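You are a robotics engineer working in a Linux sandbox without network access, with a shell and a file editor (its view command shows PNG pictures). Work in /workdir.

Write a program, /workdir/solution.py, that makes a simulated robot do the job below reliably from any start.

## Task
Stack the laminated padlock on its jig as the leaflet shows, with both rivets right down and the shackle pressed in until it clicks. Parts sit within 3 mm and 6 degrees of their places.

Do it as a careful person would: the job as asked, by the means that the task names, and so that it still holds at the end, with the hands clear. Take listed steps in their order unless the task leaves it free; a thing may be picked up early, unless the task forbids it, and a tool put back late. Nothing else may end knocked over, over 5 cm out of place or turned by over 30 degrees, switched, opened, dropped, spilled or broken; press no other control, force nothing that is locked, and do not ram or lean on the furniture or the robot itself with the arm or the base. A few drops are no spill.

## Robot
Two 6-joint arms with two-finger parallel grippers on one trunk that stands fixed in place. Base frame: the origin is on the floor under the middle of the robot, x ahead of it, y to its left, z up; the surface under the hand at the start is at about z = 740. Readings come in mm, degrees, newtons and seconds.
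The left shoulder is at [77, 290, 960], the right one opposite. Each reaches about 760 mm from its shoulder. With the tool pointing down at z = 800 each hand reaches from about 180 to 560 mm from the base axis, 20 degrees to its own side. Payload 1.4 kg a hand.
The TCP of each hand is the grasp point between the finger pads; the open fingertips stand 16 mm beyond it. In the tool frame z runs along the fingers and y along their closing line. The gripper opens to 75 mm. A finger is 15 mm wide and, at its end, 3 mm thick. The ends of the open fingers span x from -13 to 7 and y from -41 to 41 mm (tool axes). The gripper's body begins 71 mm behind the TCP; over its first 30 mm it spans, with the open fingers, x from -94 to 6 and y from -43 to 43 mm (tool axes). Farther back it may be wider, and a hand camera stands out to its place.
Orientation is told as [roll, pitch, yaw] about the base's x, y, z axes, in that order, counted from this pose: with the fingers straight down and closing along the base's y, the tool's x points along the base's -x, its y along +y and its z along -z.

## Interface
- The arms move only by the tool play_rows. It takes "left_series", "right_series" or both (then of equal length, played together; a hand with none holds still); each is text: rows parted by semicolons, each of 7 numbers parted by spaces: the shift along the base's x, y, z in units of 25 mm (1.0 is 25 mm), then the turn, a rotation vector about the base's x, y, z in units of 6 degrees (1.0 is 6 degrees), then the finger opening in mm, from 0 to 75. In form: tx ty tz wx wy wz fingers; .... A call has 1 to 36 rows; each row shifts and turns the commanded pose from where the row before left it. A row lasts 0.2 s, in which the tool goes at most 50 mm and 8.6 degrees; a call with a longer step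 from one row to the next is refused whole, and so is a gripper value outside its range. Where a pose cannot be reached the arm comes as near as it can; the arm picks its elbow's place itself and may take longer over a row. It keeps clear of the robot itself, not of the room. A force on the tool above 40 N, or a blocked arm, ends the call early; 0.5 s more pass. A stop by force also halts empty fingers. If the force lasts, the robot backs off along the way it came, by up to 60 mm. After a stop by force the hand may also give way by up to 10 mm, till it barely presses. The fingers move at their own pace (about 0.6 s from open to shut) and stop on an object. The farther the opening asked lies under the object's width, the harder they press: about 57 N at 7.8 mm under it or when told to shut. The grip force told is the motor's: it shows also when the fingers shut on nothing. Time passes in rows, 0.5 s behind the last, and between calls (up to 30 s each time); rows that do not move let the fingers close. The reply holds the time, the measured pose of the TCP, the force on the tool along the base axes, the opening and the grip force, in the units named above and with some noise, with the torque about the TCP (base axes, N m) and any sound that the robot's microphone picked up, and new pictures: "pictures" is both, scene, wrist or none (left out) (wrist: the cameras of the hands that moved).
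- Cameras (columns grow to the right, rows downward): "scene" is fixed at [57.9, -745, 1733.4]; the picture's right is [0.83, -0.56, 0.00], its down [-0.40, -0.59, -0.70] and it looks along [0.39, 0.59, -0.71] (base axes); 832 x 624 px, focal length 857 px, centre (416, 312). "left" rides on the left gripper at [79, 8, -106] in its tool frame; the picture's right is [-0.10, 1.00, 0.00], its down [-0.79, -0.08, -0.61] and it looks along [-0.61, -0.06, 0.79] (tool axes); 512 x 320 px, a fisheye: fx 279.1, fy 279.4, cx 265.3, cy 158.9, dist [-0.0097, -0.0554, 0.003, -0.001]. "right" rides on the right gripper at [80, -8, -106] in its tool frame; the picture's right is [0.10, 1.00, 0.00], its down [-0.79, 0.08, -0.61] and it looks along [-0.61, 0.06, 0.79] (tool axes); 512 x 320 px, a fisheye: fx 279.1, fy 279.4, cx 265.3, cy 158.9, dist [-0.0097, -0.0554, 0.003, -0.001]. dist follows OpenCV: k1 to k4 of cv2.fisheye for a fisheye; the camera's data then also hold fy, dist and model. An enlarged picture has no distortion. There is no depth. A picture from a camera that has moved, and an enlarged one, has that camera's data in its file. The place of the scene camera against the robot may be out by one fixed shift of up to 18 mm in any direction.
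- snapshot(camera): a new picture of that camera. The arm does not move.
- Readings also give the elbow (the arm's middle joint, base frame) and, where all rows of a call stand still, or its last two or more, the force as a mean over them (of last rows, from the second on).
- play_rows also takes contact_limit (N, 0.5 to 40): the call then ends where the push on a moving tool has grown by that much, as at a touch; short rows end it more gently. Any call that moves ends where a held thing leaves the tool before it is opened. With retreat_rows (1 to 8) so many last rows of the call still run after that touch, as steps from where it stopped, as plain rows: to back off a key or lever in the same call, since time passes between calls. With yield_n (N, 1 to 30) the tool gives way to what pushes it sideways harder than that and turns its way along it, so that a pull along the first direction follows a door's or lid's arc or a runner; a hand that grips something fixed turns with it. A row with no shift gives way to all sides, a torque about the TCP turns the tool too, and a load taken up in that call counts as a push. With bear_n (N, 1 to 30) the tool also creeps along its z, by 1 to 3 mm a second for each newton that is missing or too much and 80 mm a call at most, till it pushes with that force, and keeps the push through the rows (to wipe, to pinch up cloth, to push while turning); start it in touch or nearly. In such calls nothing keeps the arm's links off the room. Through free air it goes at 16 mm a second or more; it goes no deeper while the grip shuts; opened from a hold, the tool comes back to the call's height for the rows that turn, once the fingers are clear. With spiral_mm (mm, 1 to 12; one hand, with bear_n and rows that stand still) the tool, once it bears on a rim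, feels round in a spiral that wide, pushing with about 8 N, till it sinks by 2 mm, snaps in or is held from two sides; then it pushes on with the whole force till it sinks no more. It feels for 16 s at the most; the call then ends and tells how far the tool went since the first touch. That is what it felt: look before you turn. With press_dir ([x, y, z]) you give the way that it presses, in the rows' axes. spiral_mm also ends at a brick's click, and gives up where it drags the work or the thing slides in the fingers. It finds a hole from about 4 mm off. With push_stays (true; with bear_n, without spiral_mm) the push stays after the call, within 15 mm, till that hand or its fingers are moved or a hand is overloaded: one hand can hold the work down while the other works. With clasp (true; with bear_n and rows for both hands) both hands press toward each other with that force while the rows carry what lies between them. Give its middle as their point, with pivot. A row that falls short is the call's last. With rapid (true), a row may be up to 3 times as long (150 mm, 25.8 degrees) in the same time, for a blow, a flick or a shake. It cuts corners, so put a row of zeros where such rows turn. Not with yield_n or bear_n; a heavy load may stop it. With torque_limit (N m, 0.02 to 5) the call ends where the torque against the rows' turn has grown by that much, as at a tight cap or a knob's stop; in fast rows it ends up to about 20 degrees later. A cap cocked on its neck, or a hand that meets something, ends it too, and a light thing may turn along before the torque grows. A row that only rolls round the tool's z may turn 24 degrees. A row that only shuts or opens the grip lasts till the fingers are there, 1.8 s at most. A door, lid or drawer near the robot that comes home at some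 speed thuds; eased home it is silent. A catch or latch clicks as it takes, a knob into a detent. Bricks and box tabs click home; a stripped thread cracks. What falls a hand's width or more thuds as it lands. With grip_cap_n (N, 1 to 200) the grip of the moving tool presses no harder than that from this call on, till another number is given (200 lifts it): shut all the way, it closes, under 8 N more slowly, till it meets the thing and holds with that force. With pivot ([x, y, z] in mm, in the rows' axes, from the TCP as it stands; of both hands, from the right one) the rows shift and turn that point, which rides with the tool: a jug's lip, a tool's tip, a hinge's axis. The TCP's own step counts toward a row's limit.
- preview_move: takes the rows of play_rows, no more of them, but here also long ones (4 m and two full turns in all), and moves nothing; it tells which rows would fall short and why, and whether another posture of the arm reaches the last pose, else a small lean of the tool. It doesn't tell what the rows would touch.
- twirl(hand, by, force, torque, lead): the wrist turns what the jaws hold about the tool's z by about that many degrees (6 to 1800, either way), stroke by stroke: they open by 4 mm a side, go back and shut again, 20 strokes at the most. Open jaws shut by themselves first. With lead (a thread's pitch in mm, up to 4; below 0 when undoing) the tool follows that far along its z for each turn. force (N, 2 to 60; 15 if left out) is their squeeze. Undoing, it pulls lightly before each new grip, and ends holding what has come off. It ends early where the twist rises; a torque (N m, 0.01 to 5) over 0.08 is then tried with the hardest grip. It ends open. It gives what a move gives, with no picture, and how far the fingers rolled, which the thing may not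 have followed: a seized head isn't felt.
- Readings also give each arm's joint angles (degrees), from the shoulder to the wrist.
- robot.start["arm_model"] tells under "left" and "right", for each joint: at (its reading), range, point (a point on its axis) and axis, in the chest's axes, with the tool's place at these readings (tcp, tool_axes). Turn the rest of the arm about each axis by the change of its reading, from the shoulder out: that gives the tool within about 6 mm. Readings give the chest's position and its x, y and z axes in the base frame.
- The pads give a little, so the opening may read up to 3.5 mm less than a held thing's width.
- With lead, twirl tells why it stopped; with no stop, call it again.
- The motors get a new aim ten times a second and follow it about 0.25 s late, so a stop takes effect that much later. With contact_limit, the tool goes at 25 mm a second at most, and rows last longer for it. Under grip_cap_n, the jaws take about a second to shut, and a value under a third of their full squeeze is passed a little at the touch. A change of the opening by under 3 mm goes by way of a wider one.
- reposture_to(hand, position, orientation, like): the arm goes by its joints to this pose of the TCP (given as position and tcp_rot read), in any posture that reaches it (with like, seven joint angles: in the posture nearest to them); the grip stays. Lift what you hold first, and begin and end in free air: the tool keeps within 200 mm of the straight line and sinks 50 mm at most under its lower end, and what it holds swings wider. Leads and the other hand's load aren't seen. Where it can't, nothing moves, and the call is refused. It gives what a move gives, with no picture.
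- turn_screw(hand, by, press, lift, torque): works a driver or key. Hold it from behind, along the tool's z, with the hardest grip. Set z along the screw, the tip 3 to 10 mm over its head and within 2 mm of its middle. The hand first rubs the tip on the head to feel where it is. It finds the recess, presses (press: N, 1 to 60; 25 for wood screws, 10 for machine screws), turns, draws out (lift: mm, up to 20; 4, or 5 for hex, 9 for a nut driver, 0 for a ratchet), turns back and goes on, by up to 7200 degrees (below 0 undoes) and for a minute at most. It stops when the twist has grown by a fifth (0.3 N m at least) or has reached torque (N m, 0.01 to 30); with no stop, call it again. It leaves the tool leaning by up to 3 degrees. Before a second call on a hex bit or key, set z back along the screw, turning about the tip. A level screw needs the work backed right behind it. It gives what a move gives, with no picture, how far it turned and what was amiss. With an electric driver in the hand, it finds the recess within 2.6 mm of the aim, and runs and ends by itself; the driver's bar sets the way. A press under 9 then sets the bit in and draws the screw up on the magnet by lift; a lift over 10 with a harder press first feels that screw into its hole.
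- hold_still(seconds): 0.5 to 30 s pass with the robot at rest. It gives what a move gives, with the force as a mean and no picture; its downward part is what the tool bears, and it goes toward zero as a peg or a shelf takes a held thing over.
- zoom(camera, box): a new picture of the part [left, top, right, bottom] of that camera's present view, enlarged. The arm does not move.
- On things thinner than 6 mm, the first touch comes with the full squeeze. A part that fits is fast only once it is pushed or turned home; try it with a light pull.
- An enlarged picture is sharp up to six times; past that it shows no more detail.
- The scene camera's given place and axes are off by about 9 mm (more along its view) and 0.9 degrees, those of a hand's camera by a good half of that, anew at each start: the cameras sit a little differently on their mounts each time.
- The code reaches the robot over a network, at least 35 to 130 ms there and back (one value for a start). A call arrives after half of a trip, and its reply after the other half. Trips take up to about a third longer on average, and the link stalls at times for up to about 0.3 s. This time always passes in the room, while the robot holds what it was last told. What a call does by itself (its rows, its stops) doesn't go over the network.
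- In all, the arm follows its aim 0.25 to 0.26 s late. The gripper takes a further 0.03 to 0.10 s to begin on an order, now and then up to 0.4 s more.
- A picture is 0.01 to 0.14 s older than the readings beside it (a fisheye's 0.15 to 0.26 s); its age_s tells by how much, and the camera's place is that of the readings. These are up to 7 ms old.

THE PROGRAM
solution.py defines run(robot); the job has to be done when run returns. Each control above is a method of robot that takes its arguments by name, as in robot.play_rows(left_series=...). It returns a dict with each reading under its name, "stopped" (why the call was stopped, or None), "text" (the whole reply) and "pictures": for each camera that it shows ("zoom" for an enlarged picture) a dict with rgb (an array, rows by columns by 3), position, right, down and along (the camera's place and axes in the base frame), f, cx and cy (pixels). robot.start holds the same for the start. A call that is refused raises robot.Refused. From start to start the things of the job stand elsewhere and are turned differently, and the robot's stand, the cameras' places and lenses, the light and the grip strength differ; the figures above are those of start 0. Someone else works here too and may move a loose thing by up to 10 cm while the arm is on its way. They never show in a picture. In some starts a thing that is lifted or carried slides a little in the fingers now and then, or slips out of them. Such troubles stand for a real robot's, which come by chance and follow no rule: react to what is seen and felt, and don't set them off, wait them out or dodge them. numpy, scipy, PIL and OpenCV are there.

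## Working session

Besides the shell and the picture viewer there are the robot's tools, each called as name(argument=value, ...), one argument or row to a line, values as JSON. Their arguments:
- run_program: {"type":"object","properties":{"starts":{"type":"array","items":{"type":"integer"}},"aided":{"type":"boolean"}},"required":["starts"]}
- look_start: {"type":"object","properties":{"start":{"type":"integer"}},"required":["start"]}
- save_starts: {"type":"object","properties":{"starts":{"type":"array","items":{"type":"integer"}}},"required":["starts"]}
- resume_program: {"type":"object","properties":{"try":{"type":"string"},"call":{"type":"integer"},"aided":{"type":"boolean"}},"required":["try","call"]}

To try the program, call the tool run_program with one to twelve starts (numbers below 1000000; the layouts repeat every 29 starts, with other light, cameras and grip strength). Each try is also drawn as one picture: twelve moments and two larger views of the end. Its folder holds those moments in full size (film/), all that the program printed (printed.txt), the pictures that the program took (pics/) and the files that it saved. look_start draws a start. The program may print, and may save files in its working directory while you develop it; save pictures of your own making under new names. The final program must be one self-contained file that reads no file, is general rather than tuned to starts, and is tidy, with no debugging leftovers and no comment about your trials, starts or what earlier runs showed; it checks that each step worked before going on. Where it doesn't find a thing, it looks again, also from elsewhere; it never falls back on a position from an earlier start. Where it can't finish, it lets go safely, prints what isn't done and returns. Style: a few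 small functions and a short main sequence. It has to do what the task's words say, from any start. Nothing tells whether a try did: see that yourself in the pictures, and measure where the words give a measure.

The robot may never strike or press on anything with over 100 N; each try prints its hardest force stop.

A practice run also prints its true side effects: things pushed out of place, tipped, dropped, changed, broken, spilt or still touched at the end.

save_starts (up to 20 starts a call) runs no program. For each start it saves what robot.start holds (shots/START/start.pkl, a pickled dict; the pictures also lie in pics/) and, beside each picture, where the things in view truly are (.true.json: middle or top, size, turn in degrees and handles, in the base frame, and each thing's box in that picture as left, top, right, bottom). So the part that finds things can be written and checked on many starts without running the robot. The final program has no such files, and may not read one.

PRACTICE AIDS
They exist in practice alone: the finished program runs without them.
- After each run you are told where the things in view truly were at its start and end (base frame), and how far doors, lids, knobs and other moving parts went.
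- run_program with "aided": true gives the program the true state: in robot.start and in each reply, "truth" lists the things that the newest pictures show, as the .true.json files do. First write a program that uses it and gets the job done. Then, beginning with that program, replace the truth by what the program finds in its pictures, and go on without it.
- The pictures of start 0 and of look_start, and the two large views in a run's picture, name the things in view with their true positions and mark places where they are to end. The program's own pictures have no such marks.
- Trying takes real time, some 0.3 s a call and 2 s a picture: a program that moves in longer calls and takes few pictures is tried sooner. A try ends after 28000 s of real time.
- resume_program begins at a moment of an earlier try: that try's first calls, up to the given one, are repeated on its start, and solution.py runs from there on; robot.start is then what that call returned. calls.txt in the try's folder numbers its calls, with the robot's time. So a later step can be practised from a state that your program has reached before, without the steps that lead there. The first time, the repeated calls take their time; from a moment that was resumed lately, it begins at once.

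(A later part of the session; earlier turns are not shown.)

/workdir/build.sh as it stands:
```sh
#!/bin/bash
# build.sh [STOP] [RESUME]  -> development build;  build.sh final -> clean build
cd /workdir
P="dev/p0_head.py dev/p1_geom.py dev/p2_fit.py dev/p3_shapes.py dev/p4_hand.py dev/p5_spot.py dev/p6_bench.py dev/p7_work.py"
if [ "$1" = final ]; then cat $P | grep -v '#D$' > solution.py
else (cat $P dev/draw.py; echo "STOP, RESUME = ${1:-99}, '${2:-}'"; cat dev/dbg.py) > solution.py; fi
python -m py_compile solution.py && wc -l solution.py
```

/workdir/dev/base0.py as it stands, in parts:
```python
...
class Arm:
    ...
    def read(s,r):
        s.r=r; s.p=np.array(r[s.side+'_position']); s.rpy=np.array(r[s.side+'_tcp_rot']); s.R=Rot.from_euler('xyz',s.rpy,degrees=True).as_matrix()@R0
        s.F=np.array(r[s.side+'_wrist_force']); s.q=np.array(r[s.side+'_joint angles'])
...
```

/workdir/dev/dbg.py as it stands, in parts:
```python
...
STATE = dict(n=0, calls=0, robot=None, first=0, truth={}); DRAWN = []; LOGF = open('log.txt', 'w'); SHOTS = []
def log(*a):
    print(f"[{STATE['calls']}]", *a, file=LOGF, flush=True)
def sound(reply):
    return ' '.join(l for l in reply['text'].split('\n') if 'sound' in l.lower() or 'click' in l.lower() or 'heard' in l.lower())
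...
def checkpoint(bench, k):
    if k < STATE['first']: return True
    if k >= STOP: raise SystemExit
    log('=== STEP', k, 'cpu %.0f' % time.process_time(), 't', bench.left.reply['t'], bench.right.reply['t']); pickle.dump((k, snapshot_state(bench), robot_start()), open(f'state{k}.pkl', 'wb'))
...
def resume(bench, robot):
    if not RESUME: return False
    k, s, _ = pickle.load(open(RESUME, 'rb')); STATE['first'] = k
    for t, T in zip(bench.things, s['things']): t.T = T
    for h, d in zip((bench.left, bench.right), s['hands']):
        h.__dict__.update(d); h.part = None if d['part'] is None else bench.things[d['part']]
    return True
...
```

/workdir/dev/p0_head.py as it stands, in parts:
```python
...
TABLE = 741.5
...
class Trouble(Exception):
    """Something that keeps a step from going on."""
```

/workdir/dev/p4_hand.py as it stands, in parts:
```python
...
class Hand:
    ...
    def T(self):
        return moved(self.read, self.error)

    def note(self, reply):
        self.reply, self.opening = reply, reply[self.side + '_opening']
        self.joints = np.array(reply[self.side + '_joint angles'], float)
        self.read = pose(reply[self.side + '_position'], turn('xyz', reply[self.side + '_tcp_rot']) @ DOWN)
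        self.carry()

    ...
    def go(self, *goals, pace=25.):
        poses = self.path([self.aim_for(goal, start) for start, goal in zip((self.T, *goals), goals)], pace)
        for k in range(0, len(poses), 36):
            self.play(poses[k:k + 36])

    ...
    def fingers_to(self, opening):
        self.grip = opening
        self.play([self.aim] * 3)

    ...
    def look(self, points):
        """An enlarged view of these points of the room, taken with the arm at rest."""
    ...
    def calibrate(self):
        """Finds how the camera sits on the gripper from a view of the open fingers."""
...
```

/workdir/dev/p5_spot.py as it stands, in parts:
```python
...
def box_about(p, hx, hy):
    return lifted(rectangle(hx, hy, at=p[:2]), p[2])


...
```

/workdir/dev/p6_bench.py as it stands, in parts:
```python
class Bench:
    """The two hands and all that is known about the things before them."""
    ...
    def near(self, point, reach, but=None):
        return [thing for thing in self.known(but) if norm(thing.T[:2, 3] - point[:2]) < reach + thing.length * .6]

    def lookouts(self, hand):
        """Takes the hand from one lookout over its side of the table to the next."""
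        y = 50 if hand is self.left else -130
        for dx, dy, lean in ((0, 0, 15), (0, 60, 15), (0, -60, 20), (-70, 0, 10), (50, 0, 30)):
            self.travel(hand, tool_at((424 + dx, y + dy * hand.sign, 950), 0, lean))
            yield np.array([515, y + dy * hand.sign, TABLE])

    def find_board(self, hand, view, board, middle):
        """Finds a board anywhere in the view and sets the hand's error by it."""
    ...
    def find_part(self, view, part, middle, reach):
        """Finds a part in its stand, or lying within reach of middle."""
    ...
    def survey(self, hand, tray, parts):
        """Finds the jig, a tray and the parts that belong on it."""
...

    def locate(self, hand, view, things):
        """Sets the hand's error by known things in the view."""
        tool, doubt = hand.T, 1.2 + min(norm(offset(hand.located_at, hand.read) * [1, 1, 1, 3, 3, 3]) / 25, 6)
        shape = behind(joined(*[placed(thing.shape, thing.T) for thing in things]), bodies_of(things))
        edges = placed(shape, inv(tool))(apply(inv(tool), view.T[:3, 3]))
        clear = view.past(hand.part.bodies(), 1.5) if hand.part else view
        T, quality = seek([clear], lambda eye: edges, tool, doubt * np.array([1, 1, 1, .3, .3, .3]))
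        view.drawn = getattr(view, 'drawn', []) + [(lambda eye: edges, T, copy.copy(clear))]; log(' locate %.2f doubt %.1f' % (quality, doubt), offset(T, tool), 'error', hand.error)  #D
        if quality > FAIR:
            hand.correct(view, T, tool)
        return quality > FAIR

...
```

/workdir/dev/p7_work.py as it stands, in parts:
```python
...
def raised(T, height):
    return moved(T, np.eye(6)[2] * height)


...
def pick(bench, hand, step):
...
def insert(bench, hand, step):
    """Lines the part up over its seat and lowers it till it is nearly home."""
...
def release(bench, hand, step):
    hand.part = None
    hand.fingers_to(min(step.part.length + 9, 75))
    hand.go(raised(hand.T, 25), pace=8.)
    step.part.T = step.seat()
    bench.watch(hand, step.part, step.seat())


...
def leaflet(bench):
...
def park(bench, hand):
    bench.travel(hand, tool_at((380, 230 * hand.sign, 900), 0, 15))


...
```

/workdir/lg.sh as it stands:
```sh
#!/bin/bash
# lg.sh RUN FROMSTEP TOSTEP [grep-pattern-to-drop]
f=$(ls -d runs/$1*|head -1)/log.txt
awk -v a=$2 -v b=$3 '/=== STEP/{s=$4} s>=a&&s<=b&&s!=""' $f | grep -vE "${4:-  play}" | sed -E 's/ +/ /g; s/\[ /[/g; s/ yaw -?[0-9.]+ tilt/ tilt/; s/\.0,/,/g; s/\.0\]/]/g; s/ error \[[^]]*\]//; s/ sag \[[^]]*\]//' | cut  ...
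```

```bash
cd /workdir && cat dev/p7_work.py dev/dbg.py dev/draw.py
```

```text
# ---------------------------------------------------------------- handling the parts

def raised(T, height):
    return moved(T, np.eye(6)[2] * height)


def grasp_pose(part, yaw, lean, foot):
    """The tool's pose in the part's axes, its fingertips foot above the part's base."""
    T = tool_at((0, 0, 0), yaw, lean)
    T[:3, 3] = turn('z', yaw) @ [-6 * (1 - abs(lean) / 45), 0, foot] - apply(T, (6, 0, 16))
    return T


def plan_grasp(bench, hand, step):
    """The grasp and opening that both poses of the part allow and that keep clearest of its neighbours."""
    part, seat, plans = step.part, step.seat(), []
    solids = bodies_of(bench.near(part.T[:3, 3], 110, part))
    level = pose(part.T[:3, 3], part.T[:3, :3] @ turn('z', -yaw_of(part.T)))
    for yaw, lean, slack in itertools.product((0, 25, -25, 50, -50, 75, -75) if part.round else (0,), range(5, 50, 5), (11, 6)):
        T = level @ pose(R=turn('z', yaw)) if part.round else part.T
        grasp, opening = grasp_pose(part, 0, lean, step.foot), min(part.length + slack, 75)
        cloud = apply(T @ grasp, gripper_cloud(opening))
        room = min(solid.gap(cloud).min() for solid in solids)
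        plans.append((abs(lean - 20) / 10 + abs(yaw) / 25 + (11 - slack) / 5 + 3 * max(0, 4 - room), T, grasp, opening))
    for cost, T, grasp, opening in sorted(plans, key=lambda plan: plan[0]):
        if all(hand.reaches(raised(end @ grasp, height), bend) for end in (T, seat) for height, bend in ((0, 45), (60, 35))):
            log('plan', part.name, 'cost %.1f' % cost, 'lean %.0f' % tilt_of(grasp), 'yaw %.0f' % yaw_of(T), opening)  #D
            part.T = T
            return grasp, opening
    raise Trouble(f'the {part.name} is out of reach')


def pick(bench, hand, step):
    part = step.part
    grasp, hand.grip = plan_grasp(bench, hand, step)
    clear = part.corners()[:, 2].max() - part.T[2, 3] - step.foot
    bench.travel(hand, raised(part.T @ grasp, clear + 25))
    for height, within in ((clear + 6, 2.), (0, .7), (0, .7), (0, .7)):
        bench.watch(hand, part, part.T)
        if hand.miss(part.T @ grasp) < 1:
            break
        hand.settle(raised(part.T @ grasp, height), within)
    hold = inv(hand.T) @ part.T
    hand.fingers_to(0)
    log('gripped', hand.opening, between(part.T @ grasp, hand.T))  #D
    if not -4.5 < hand.opening - part.length < 1.5:
        raise Trouble(f'the {part.name} was not gripped')
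    hand.part, hand.hold = part, moved(hold, np.eye(6)[1] * -hold[1, 3])


def feed(bench, hand, step, depth):
    """Lowers the part in small steps, steering it toward its seat, till it is depth into the mouth.

    Where it lands on the rim, it bears lightly on that and slides on."""
    part, free, touches = step.part, None, 0
    for k in range(30):
        if k % 2 == 0 and step.height() < step.mouth + 9:
            bench.watch(hand, part, step.seat(), step.guide)
        miss, gap = offset(part.T, step.seat()), step.height() - step.mouth
        log(' feed', k, 'gap %.1f' % gap, miss, 'lag', offset(hand.aim, hand.read)[:3])  #D
        if gap < -depth:
            return True
        if gap > 1.2 or free is None:
            free = hand.aim[2, 3] - gap
            shift = np.r_[.7 * miss[:2], -np.clip(gap / 2 - norm(miss[:2]) / 2, 1.5, 3.5), .5 * miss[3:]]
        else:
            touches += 1
            side = unit(miss[:2]) * np.clip(1.2 * norm(miss[:2]), 0, 1.5)
            shift = np.r_[side, -np.clip(hand.aim[2, 3] - free + 9, 0, 3), 0, 0, .5 * miss[5]]
        if touches > 10:
            break
        hand.play([moved(part.T, shift) @ inv(part.T) @ hand.aim])
    return False


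def insert(bench, hand, step):
    """Lines the part up over its seat and lowers it till it is nearly home."""
    part = step.part

    def over(height):
        return raised(step.seat(), height) @ inv(hand.hold)

    for _ in range(5):
        bench.travel(hand, over(step.mouth + 25)) if _ == 0 else hand.go(over(step.mouth + 20))
        bench.watch(hand, part, step.seat(), step.guide)
        hand.go(over(step.mouth + 12), pace=8.)
        if feed(bench, hand, step, 2.8):
            break
    else:
        raise Trouble(f'the {part.name} does not go in')
    for _ in range(5):
        if step.height() < step.drop + 1:
            break
        hand.go(over(max(step.drop - 1, step.height() - 15)), pace=6.)
    log('release at', between(step.seat(), part.T))  #D


def release(bench, hand, step):
    hand.part = None
    hand.fingers_to(min(step.part.length + 9, 75))
    hand.go(raised(hand.T, 25), pace=8.)
    step.part.T = step.seat()
    bench.watch(hand, step.part, step.seat())


class Step:
    """A part and its seat: at the place at on the thing guide.

    mouth is the height over the seat at which it begins to go in, foot that of the fingertips over its base,
    drop the height from which it may be let go."""

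    def __init__(self, part, guide, at, mouth, foot, drop):
        self.part, self.guide, self.at, self.mouth, self.foot, self.drop = part, guide, at, mouth, foot, drop

    def seat(self):
        return pose(apply(self.guide.T, self.at), turn('z', yaw_of(self.guide.T)))

    def height(self):
        return between(self.seat(), self.part.T)[2]


def leaflet(bench):
    plates = [Step(plate, bench.jig, (0, 0, PEDESTAL + 5 * k), PIN_TIPS - PEDESTAL - 5 * k, -1, 2) for k, plate in enumerate(bench.plates)]
    first, second, shackle, cylinder, bar = bench.smalls
    core, latch, cover = [bench.plates[k] for k in (1, 4, 5)]
    return [*plates[:2], Step(cylinder, core, (0, 0, 0), 5, 7, .5), *plates[2:5], Step(bar, latch, (0, 0, 0), 5, 1.2, 1.5), plates[5],
            Step(first, cover, (-9.5, 25, -25), 30, 29, 2), Step(second, cover, (9.5, -25, -25), 30, 29, 2),
            Step(shackle, cover, (0, 0, -20), 25, 32, 0)]


def park(bench, hand):
    bench.travel(hand, tool_at((380, 230 * hand.sign, 900), 0, 15))


def run(robot):
    bench = Bench(robot)
    steps = leaflet(bench)
    if not resume(bench, robot):  #D
      for hand in (bench.left, bench.right):
        hand.calibrate()
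      for hand, tray, parts in ((bench.left, bench.plate_tray, bench.plates), (bench.right, bench.parts_tray, bench.smalls)):
        bench.survey(hand, tray, parts)
        park(bench, hand)
    for k, step in enumerate(steps):
        if checkpoint(bench, k): continue  #D
        hand, other = (bench.left, bench.right) if step.part in bench.plates else (bench.right, bench.left)
        if abs(other.T[1, 3]) < 200:
            park(bench, other)
        pick(bench, hand, step)
        insert(bench, hand, step)
        release(bench, hand, step)

import pickle, sys, time, traceback, os
np.set_printoptions(precision=2, suppress=True, linewidth=220, floatmode='fixed')
STATE = dict(n=0, calls=0, robot=None, first=0, truth={}); DRAWN = []; LOGF = open('log.txt', 'w'); SHOTS = []
def log(*a):
    print(f"[{STATE['calls']}]", *a, file=LOGF, flush=True)
def sound(reply):
    return ' '.join(l for l in reply['text'].split('\n') if 'sound' in l.lower() or 'click' in l.lower() or 'heard' in l.lower())
def truth(part, T):
    c = [t for t in STATE['truth'].get('now', []) if t['name'] == part.name]
    if not c or T is None: return ''
    t = min(c, key=lambda t: norm(np.array(t['centre'][:2]) - T[:2, 3]))
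    return f"TRUE {t['centre']} yaw {t['yaw']} tilt {t['tilt']} z {t['foot_top_z']}"
def show(view, items, title, *more):
    log('PIC', STATE['n'], title, *more)
    cv2.imwrite(f"v{STATE['n']:03d}.jpg", draw(view, items, f"{STATE['n']} {title}")[..., ::-1], [cv2.IMWRITE_JPEG_QUALITY, 92]); STATE['n'] += 1
def snapshot_state(bench):
    return dict(things=[t.T for t in bench.things], hands=[{k: (bench.things.index(v) if k == 'part' and v else v) for k, v in h.__dict__.items() if k not in ('robot', 'reply')} for h in (bench.left, bench.right)])
def checkpoint(bench, k):
    if k < STATE['first']: return True
    if k >= STOP: raise SystemExit
    log('=== STEP', k, 'cpu %.0f' % time.process_time(), 't', bench.left.reply['t'], bench.right.reply['t']); pickle.dump((k, snapshot_state(bench), robot_start()), open(f'state{k}.pkl', 'wb'))
def robot_start():
    return {k: v for k, v in STATE['robot'].start.items()}
def resume(bench, robot):
    if not RESUME: return False
    k, s, _ = pickle.load(open(RESUME, 'rb')); STATE['first'] = k
    for t, T in zip(bench.things, s['things']): t.T = T
    for h, d in zip((bench.left, bench.right), s['hands']):
        h.__dict__.update(d); h.part = None if d['part'] is None else bench.things[d['part']]
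    return True
class Spy:
    def __init__(self, robot):
        self.robot, self.start, self.Refused = robot, robot.start, robot.Refused
        if RESUME: self.start = pickle.load(open(RESUME, 'rb'))[2]
    def __getattr__(self, name):
        def call(**k):
            r = getattr(self.robot, name)(**k); STATE['calls'] += 1
            if r.get('truth'): STATE['truth']['now'] = r['truth']['things'] if isinstance(r['truth'], dict) else r['truth']
            return r
        return call
real_seek = seek
def seek(views, shape, T, give, count=3):
    found = real_seek(views, shape, T, give, count)
    if found[1] < .56 and sys._getframe(1).f_code.co_name in ('locate', 'refit'):
        v = views[0]; pickle.dump(dict(rgb=v.rgb, T=v.T, f=v.f, centre=v.centre, blockers=[(s.corners, s.planes, m) for s, m in v.blockers], edges=shape(apply(inv(T), v.T[:3, 3])), at=T, give=give, found=found),
                                  open(f"seek{STATE['n']:03d}_{sys._getframe(1).f_code.co_name}.pkl", 'wb'))
    return found
real_run = run
def run(robot):
    STATE['robot'] = Spy(robot)
    try: real_run(STATE['robot'])
    except SystemExit: pass
    except Exception:
        log(traceback.format_exc()); print(traceback.format_exc()[-600:])
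    log('END cpu %.0f' % time.process_time())
def draw(v,items,txt=''):
    im=np.ascontiguousarray(v.rgb.copy())
    for it in items:
        shape,T=it[:2]; w=it[2] if len(it)>2 else v
        e=w.edges_of(shape,T)
        if not len(e): continue
        uv,n=w.project(e,T); o,s=w.match(uv,n,1.)
        for p,oo,ss in zip(uv,o,s):
            q=np.round(p).astype(int); im[q[1]:q[1]+1,q[0]-1:q[0]+2]=im[q[1]-1:q[1]+2,q[0]:q[0]+1]=(0,255,0) if ss*np.exp(-.5*(oo/.9)**2)>.3 else (255,0,0)
    for i,t in enumerate(txt.split('\n')): cv2.putText(im,t,(4,14+16*i),0,.5,(255,255,0))
    return im
```

```bash
cd /workdir && ls runs | tail -8 && tail -30 runs/016_start1/calls.txt | cut -c1-200 && ./lg.sh 016 10 11 xxxx | tail -60; cat runs/016_start1/printed.txt | tail -5; ls runs/016_start1 | head -40
```

```text
011_start12
012_start10
012_start12
013_start10
014_start1
015_start1
015_start2
016_start1
489 469.5 s play_rows
490 469.5 s zoom
491 471.1 s play_rows
492 472.0 s play_rows
493 472.1 s zoom
494 473.9 s play_rows
495 474.8 s play_rows
496 475.8 s play_rows
497 475.8 s zoom
498 477.4 s play_rows
499 480.3 s play_rows
500 480.4 s zoom
501 481.9 s play_rows
502 482.6 s play_rows
503 483.4 s play_rows
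504 483.4 s zoom
505 484.6 s play_rows
506 485.4 s play_rows
507 485.4 s zoom
508 486.7 s play_rows
509 487.5 s play_rows
510 487.5 s zoom
511 489.7 s play_rows
512 490.6 s play_rows
513 491.6 s play_rows
514 492.5 s play_rows
515 493.5 s play_rows
516 494.8 s play_rows
517 496.6 s play_rows
518 496.6 s zoom
[378] refit shackle 0.68 [-0.03 -0.00 0.01 -0.01 0.00 0.02] 0.68 [-0.08 -0.02 0.05 -0.03 0.00 0.03]
[378] PIC 104 shackle at [-0.03 -0.00 0.01 -0.01 0.00 0.02] TRUE [562, -184, 780] tilt 3 z [746, 813]
[379] play r 5 read-aim [1.63 2.99 7.95 0.01 -1.01 -0.29] F [-1.20 0.20 0.30] open 55.0 
[380] play r 2 read-aim [1.71 3.25 3.93 0.17 -0.79 -0.25] F [-0.90 0.70 -0.10] open 55.0 
[381] play r 2 read-aim [1.36 3.05 3.90 0.19 -0.72 -0.26] F [-0.30 0.60 0.40] open 55.0 
[381] settle 3 [0.09 0.51 0.52 -0.07 0.05 -0.03]
[382] creep [-0.03 0.01 -0.17]
[382] locate 0.60 doubt 2.8 [-0.51 0.18 0.31 -0.03 -0.04 -0.05]
[382] refit shackle 0.61 [-0.03 -0.02 -0.01 0.01 -0.00 -0.08] 0.64 [-0.69 -0.08 -0.41 -0.08 1.32 0.37]
[382] PIC 105 shackle at [-0.03 -0.02 -0.01 0.01 -0.00 -0.08] TRUE [562, -184, 780] tilt 3 z [746, 813]
[383] play r 3 read-aim [1.16 2.95 3.80 0.19 -0.62 -0.26] F [-1.90 -0.10 -0.10] open 42.3 
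[383] gripped 42.3 [0.33 0.63 -0.88 0.11 0.11 -0.03]
[384] play r 12 read-aim [0.94 2.26 3.31 0.16 -0.29 0.06] F [-0.40 0.30 0.10] open 42.3 
[385] creep [-0.46 -0.36 -0.11]
[385] refit shackle 0.59 [0.31 0.02 0.05 -0.28 -0.01 -0.04] 0.59 [0.53 -0.00 0.11 -0.32 -0.34 -0.03]
[385] locate 0.56 doubt 7.2 [3.31 -1.08 -1.50 -0.45 -0.44 -0.08]
[385] guide [-0.29 -0.30 31.24 -0.15 0.09 -0.34]
[385] PIC 106 shackle at [3.34 -1.35 46.03 -0.63 -0.13 0.12] TRUE [509, -49, 839] tilt 1 z [806, 872]
[386] play r 2 read-aim [-1.18 -0.92 -5.83 -0.99 0.68 0.15] F [2.00 1.30 -0.30] open 42.3 
[386] feed 0 gap 10.1 [0.56 1.18 -35.09 0.43 -0.48 -0.29] lag [-1.18 -0.92 -5.83]
[387] play r 1 read-aim [-1.21 -0.33 -5.74 -0.73 0.83 -0.14] F [2.30 1.40 -0.40] open 42.3 
[387] feed 1 gap 6.8 [0.26 -0.40 -31.80 -0.04 -0.36 0.14] lag [-1.21 -0.33 -5.74]
[388] play r 1 read-aim [-0.78 0.23 -4.57 -0.62 0.81 -0.18] F [1.80 -0.10 -0.30] open 42.3 
[389] creep [-0.20 0.07 -0.08]
[389] refit shackle 0.53 [0.02 -0.13 0.01 0.01 -0.11 -0.04] 0.53 [-0.53 -0.34 -0.19 -0.33 0.74 0.08]
[389] locate 0.53 doubt 1.9 [0.05 -0.89 -0.26 -0.04 0.03 -0.05]
[389] guide [-0.29 -0.31 31.24 -0.15 0.09 -0.39]
[389] PIC 107 shackle at [0.16 -0.21 29.48 0.08 0.08 -0.20] TRUE [506, -48, 823] tilt 0 z [790, 855]
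[389] feed 2 gap 4.5 [-0.16 0.21 -29.48 -0.09 -0.08 0.15] lag [-0.98 0.29 -4.65]
[390] play r 1 read-aim [-0.99 -0.96 -5.24 -0.67 0.95 -0.29] F [1.50 0.90 0.00] open 42.3 
[390] feed 3 gap 1.8 [0.13 1.36 -26.75 0.00 -0.18 0.18] lag [-0.99 -0.96 -5.24]
[391] play r 1 read-aim [-1.26 -0.81 -7.34 -0.58 0.73 -0.34] F [1.40 0.80 -0.70] open 42.3 
[392] creep [-0.55 -0.23 -0.20]
[392] refit shackle 0.52 [-0.14 0.13 0.06 -0.04 -0.16 0.03] 0.55 [-0.63 0.20 -0.26 0.09 0.80 0.17]
[392] locate 0.50 doubt 1.5 [0.50 -0.21 0.43 0.10 0.21 -0.15]
[392] guide [-0.33 -0.36 31.24 -0.15 0.09 -0.22]
[392] PIC 108 shackle at [-0.51 -0.44 23.45 0.14 -0.07 -0.27] TRUE [506, -48, 816] tilt 0 z [784, 849]
[392] feed 4 gap -1.5 [0.48 0.37 -23.45 -0.13 0.07 0.44] lag [-1.80 -1.04 -7.54]
[393] play r 1 read-aim [-1.22 -1.06 -4.44 -0.30 0.73 -0.16] F [1.90 1.30 -0.30] open 42.3 
[393] feed 5 gap -1.4 [-0.57 -0.33 -23.55 -0.42 0.08 0.04] lag [-1.22 -1.06 -4.44]
[394] play r 1 read-aim [-1.73 0.04 -4.04 -0.40 0.73 -0.21] F [-1.60 -1.00 -0.50] open 42.3 
[395] creep [0.21 -0.28 -0.27]
[395] refit shackle 0.56 [-0.02 -0.01 0.19 -0.10 -0.07 -0.01] 0.56 [0.04 -0.02 0.37 -0.13 -0.42 -0.04]
[395] locate 0.52 doubt 1.3 [0.07 -0.34 -0.03 0.04 -0.08 0.06]
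[395] guide [-0.34 -0.36 31.24 -0.15 0.09 -0.22]
[395] PIC 109 shackle at [-0.32 0.35 20.85 0.27 -0.22 -0.02] TRUE [506, -48, 814] tilt 0 z [781, 846]
[395] feed 6 gap -4.2 [0.29 -0.36 -20.85 -0.26 0.23 0.02] lag [-1.52 -0.24 -4.31]
[396] play r 6 read-aim [1.35 1.62 5.14 0.40 -0.40 -0.38] F [0.90 0.80 0.00] open 42.3 
[397] play r 2 read-aim [-0.64 0.30 0.50 -0.12 0.42 -0.14] F [1.30 1.40 0.80] open 42.3 
[398] play r 2 read-aim [-0.12 0.60 2.34 -0.04 0.23 -0.08] F [1.20 1.00 2.10] open 42.3 
[399] play r 2 read-aim [-0.35 0.41 1.27 -0.11 0.33 -0.14] F [2.20 1.00 2.10] open 42.3 
[400] play r 2 read-aim [-0.35 0.41 1.27 -0.11 0.33 -0.14] F [0.90 1.20 1.70] open 42.3 
[400] release at [0.66 -0.47 1.79 -0.01 0.18 -0.03]
[401] play r 3 read-aim [0.45 0.81 1.27 -0.01 0.13 -0.11] F [-0.40 0.30 -0.50] open 52.3 
[402] play r 6 read-aim [-1.28 0.35 -9.80 -0.72 0.91 -0.20] F [2.90 2.40 0.30] open 52.3 
[403] creep [-0.29 -0.21 -0.10]
[403] locate 0.48 doubt 1.4 [-0.80 1.11 -1.75 0.08 0.18 0.19]
[403] refit shackle 0.43 [1.76 -0.05 0.02 -0.01 0.07 -0.63] 0.59 [0.31 0.23 1.30 0.16 -0.02 0.20]
[403] PIC 110 shackle at [0.31 0.23 1.30 0.16 -0.02 0.20] TRUE [506, -47, 794] tilt 0 z [762, 827]
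[403] END cpu 44
calls.txt
film
film.png
log.txt
pics
printed.txt
seek004_refit.pkl
seek005_refit.pkl
seek006_refit.pkl
seek007_refit.pkl
seek008_refit.pkl
seek009_refit.pkl
seek010_refit.pkl
seek019_locate.pkl
seek035_locate.pkl
seek036_locate.pkl
seek042_locate.pkl
seek043_locate.pkl
seek044_locate.pkl
seek045_locate.pkl
seek046_locate.pkl
seek047_locate.pkl
seek051_locate.pkl
seek052_locate.pkl
seek053_locate.pkl
seek054_locate.pkl
seek055_locate.pkl
seek055_refit.pkl
seek060_locate.pkl
seek061_locate.pkl
seek062_locate.pkl
seek063_locate.pkl
seek064_locate.pkl
seek065_locate.pkl
seek070_locate.pkl
seek071_locate.pkl
seek072_locate.pkl
seek073_locate.pkl
seek074_locate.pkl
seek075_locate.pkl
```

```bash
cd /workdir && cat > solution.py <<'EOF'
import numpy as np
def run(robot):
    def p(tag, r):
        print(tag, r['t'], r['right_position'], r['right_tcp_rot'], r['right_wrist_force'], r['right_opening'], r['stopped'], [k for k in r if k not in robot.start], [l for l in r['text'].split('\n') if not l.startswith(('left','right','chest','t:'))])
    p('start', robot.start)
    for k in range(10):
        r = robot.play_rows(right_series='0 0 -0.2 0 0 0 0;0 0 0 0 0 0 0')
        p('down %d' % k, r)
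    r = robot.play_rows(right_series='0 0 1 0 0 0 0;0 0 1 0 0 0 0;0 0 0 0 0 0 55;0 0 0 0 0 0 55;0 0 1 0 0 0 55', pictures='wrist')
    p('up', r)
EOF
```

```text
(no output)
```

resume_program(
  try="016_start1",
  call=515,
)

```text
start 1: the program ran to its end; ended at 504 s after 11 calls; force stops 0; side effects: none; picture: runs/017_start1/film.png
truly, at the start (base frame, mm): keyhole plate middle [462.0, 70.0, 760.0], turned -90.0 degrees; core plate middle [465.0, 165.0, 760.0], turned -93.0 degrees; core plate middle [588.0, 75.0, 760.0], turned -86.0 degrees; core plate middle [526.0, 166.0, 760.0], turned -90.0 degrees; latch plate middle [590.0, 166.0, 760.0], turned -90.0 degrees; shackle plate middle [525.0, 64.0, 760.0], turned -89.0 degrees; lock cylinder middle [510.0, -208.0, 758.0], turned -99.0 degrees; locking bar middle [513.0, -165.0, 750.0], turned -88.0 degrees; rivet middle [476.0, -255.0, 765.0], turned -90.0 degrees; rivet middle [524.0, -255.0, 765.0], turned -90.0 degrees; shackle middle [562.0, -184.0, 780.0], turned -90.0 degrees; lock case middle [458.0, -384.0, 761.0], turned -86.0 degrees; dead bolt middle [536.0, -374.0, 757.0], turned -90.0 degrees; cover plate middle [608.0, -384.0, 759.0], turned -90.0 degrees; bolt keep middle [536.0, -458.0, 758.0], turned -90.0 degrees
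truly, at the end (base frame, mm): keyhole plate middle [506.0, -47.0, 758.0], turned -90.0 degrees; core plate middle [506.0, -47.0, 768.0], turned -90.0 degrees; core plate middle [506.0, -47.0, 763.0], turned -90.0 degrees; core plate middle [507.0, -47.0, 773.0], turned -90.0 degrees; latch plate middle [568.0, -56.0, 742.0], turned -90.0 degrees; shackle plate middle [556.0, -66.0, 752.0], turned -104.0 degrees; lock cylinder middle [507.0, -47.0, 771.0], turned -100.0 degrees; locking bar middle [535.0, -231.0, 750.0], turned -89.0 degrees; rivet middle [473.0, -16.0, 752.0], turned -98.0 degrees; rivet middle [516.0, -72.0, 773.0], turned -92.0 degrees; shackle middle [369.0, -57.0, 745.0], turned -77.0 degrees; padlock leaflet middle [741.0, -89.0, 873.0], turned -93.0 degrees; lock case middle [458.0, -384.0, 761.0], turned -86.0 degrees; dead bolt middle [536.0, -374.0, 757.0], turned -90.0 degrees; cover plate middle [608.0, -384.0, 759.0], turned -90.0 degrees; bolt keep middle [536.0, -458.0, 758.0], turned -90.0 degrees
start 492.8 [505.5, -44.2, 826.0] [0.7, -20.4, -0.1] [1.2, 0.2, 4.7] 42.5 None [] []
down 0 493.8 [505.5, -44.1, 825.7] [0.7, -20.4, -0.1] [0.3, -0.3, 6.6] 42.5 None [] []
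down 1 494.8 [505.4, -43.9, 825.2] [0.7, -20.5, -0.1] [-0.2, -0.6, 7.9] 42.5 None [] []
down 2 495.7 [505.2, -43.3, 824.9] [0.8, -20.6, 0.0] [-2.7, -1.7, 10.1] 42.5 None [] []
down 3 496.7 [505.5, -43.6, 824.7] [0.9, -20.7, -0.1] [-0.3, -0.7, 11.4] 42.5 None [] []
down 4 497.6 [505.6, -43.5, 824.5] [0.9, -20.8, -0.1] [-0.4, -0.3, 14.2] 42.5 None [] []
down 5 498.6 [505.8, -43.0, 823.9] [1.0, -21.0, 0.0] [-1.6, -1.1, 15.3] 42.5 None [] []
down 6 499.6 [506.1, -43.4, 823.6] [1.1, -21.2, 0.0] [-2.9, -1.4, 15.2] 42.5 None [] []
down 7 500.5 [506.5, -43.4, 823.3] [1.1, -21.2, 0.1] [-4.4, -3.5, 16.2] 42.5 None [] []
down 8 501.5 [507.0, -43.7, 822.9] [1.1, -21.3, 0.1] [-5.2, -4.3, 17.5] 42.5 None [] []
down 9 502.4 [507.1, -43.1, 822.9] [1.2, -21.4, 0.3] [-3.9, -3.3, 20.2] 42.5 None [] []
up 504.1 [505.3, -43.6, 832.1] [0.2, -19.6, 0.3] [-2.4, -0.9, -1.3] 55.4 None [] []
```

View /workdir/runs/017_start1/film.png

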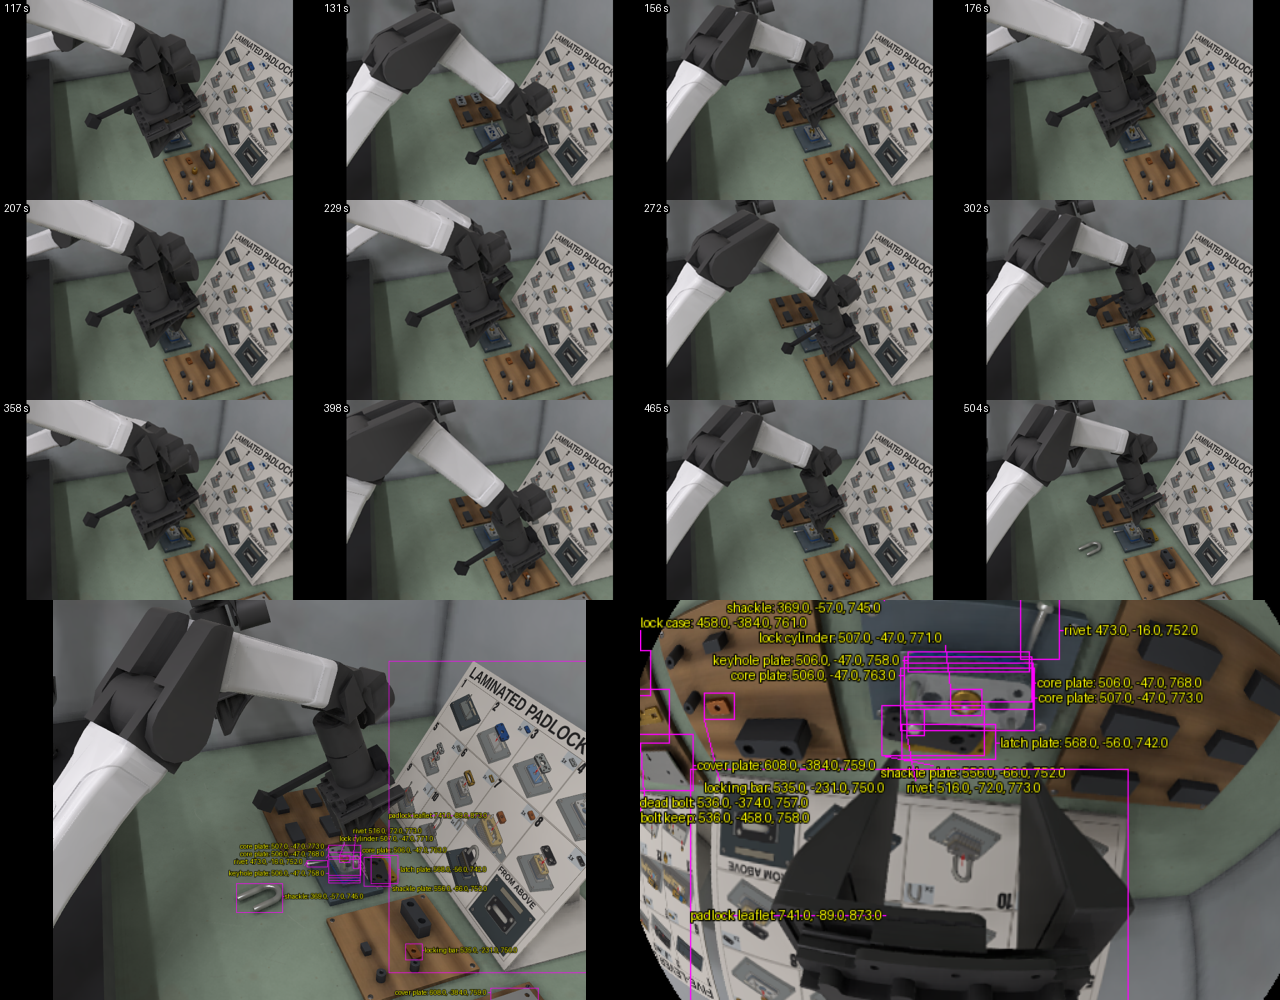

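```bash
cd /workdir && grep -l spiral dev/*.py old/* 2>/dev/null; python - <<'EOF'
import re
p='dev/p7_work.py'; s=open(p).read()
s=s[:s.index('def run(robot):')]+'''def press(hand):
    for force in (8, 14, 20, 26, 30):
        reply = hand.robot.play_rows(**{hand.side + '_series': ';'.join([f'0 0 0 0 0 0 {hand.grip}'] * 8)}, bear_n=force, press_dir=[0, 0, -1])
        hand.note(reply)
        hand.aim = hand.read
        log('press', force, hand.read[:3, 3], reply[hand.side + '_wrist_force'], reply['stopped'], sound(reply))
        if 'click' in reply['text']:
            return


def recover(bench, hand, part):
    if hand.part and hand.opening < part.length - 5:
        hand.part = None
    if not hand.part:
        hand.fingers_to(min(part.length + 11, 75))
    hand.go(raised(hand.T, 30), pace=8.)
    if not hand.part:
        hand.grip = 75
        bench.search(hand, part)


def place(bench, hand, step):
    for _ in range(4):
        try:
            if not hand.part:
                pick(bench, hand, step)
            insert(bench, hand, step)
            if step.part.name == 'shackle':
                press(hand)
            break
        except Trouble as trouble:
            log('TROUBLE', trouble)  #D
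            recover(bench, hand, step.part)
    else:
        raise Trouble('gave up')
    try:
        release(bench, hand, step)
    except Trouble as trouble:
        log('TROUBLE', trouble)  #D


def prepare(bench):
    for hand in (bench.left, bench.right):
        hand.calibrate()
    for hand, tray, parts in ((bench.left, bench.plate_tray, bench.plates), (bench.right, bench.parts_tray, bench.smalls)):
        bench.survey(hand, tray, parts)
        park(bench, hand)


def run(robot):
    bench = Bench(robot)
    steps = leaflet(bench)
    prepare(bench)
    for k, step in enumerate(steps):
        if checkpoint(bench, k): continue  #D
        hand, other = (bench.left, bench.right) if step.part in bench.plates else (bench.right, bench.left)
        if abs(other.T[1, 3]) < 200:
            park(bench, other)
        place(bench, hand, step)
    park(bench, hand)
'''
open(p,'w').write(s)
p='dev/p6_bench.py'; s=open(p).read()
s=s.replace('''    def locate(self, hand, view, things):''','''    def search(self, hand, part):
        """Finds a part anew that is no longer where it was."""
        last = part.T[:3, 3]
        for middle in self.lookouts(hand):
            view = hand.look(box_about(middle, 120, 190))
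            if self.find_board(hand, view, self.jig, middle):
                view = hand.look(box_about([*last[:2], TABLE], 120, 120))
                self.locate(hand, view, self.near(last, 120, part))
                if self.find_part(view, part, last, 130):
                    return
        raise Trouble(f'the {part.name} is not found')

    def locate(self, hand, view, things):''')
open(p,'w').write(s)
p='dev/dbg.py'; s=open(p).read()
s=s.replace('''    return ' '.join(l for l in reply['text'].split('\\n') if 'sound' in l.lower() or 'click' in l.lower() or 'heard' in l.lower())''',
'''    extra = ' | '.join(l for l in reply['text'].split('\\n') if l.strip() and not l.startswith(('left', 'right', 'chest', 't:', 'truth')))
    keys = [k for k in reply if k not in STATE['robot'].start]
    return f'SOUND {extra[:200]} {keys}' if extra or keys else \'\'''')
s=s.replace('''            if r.get('truth')''','''            RECORD.append((name, k, {a: b for a, b in r.items() if a not in ('pictures',)}))
            if r.get('truth')''')
s=s.replace("SHOTS = []","RECORD = []")
s=s.replace("    log('END cpu","    pickle.dump((RECORD, {a: b for a, b in robot.start.items() if a != 'pictures'}), open('record.pkl', 'wb'))\n    log('END cpu")
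s=s.replace('''real_run = run''','''real_prepare = prepare
def prepare(bench):
    if not resume(bench, None): real_prepare(bench)
real_run = run''')
s=s.replace("found[1] < .56","found[1] < .45")
open(p,'w').write(s)
EOF
./build.sh
```

```text
1072 solution.py
```

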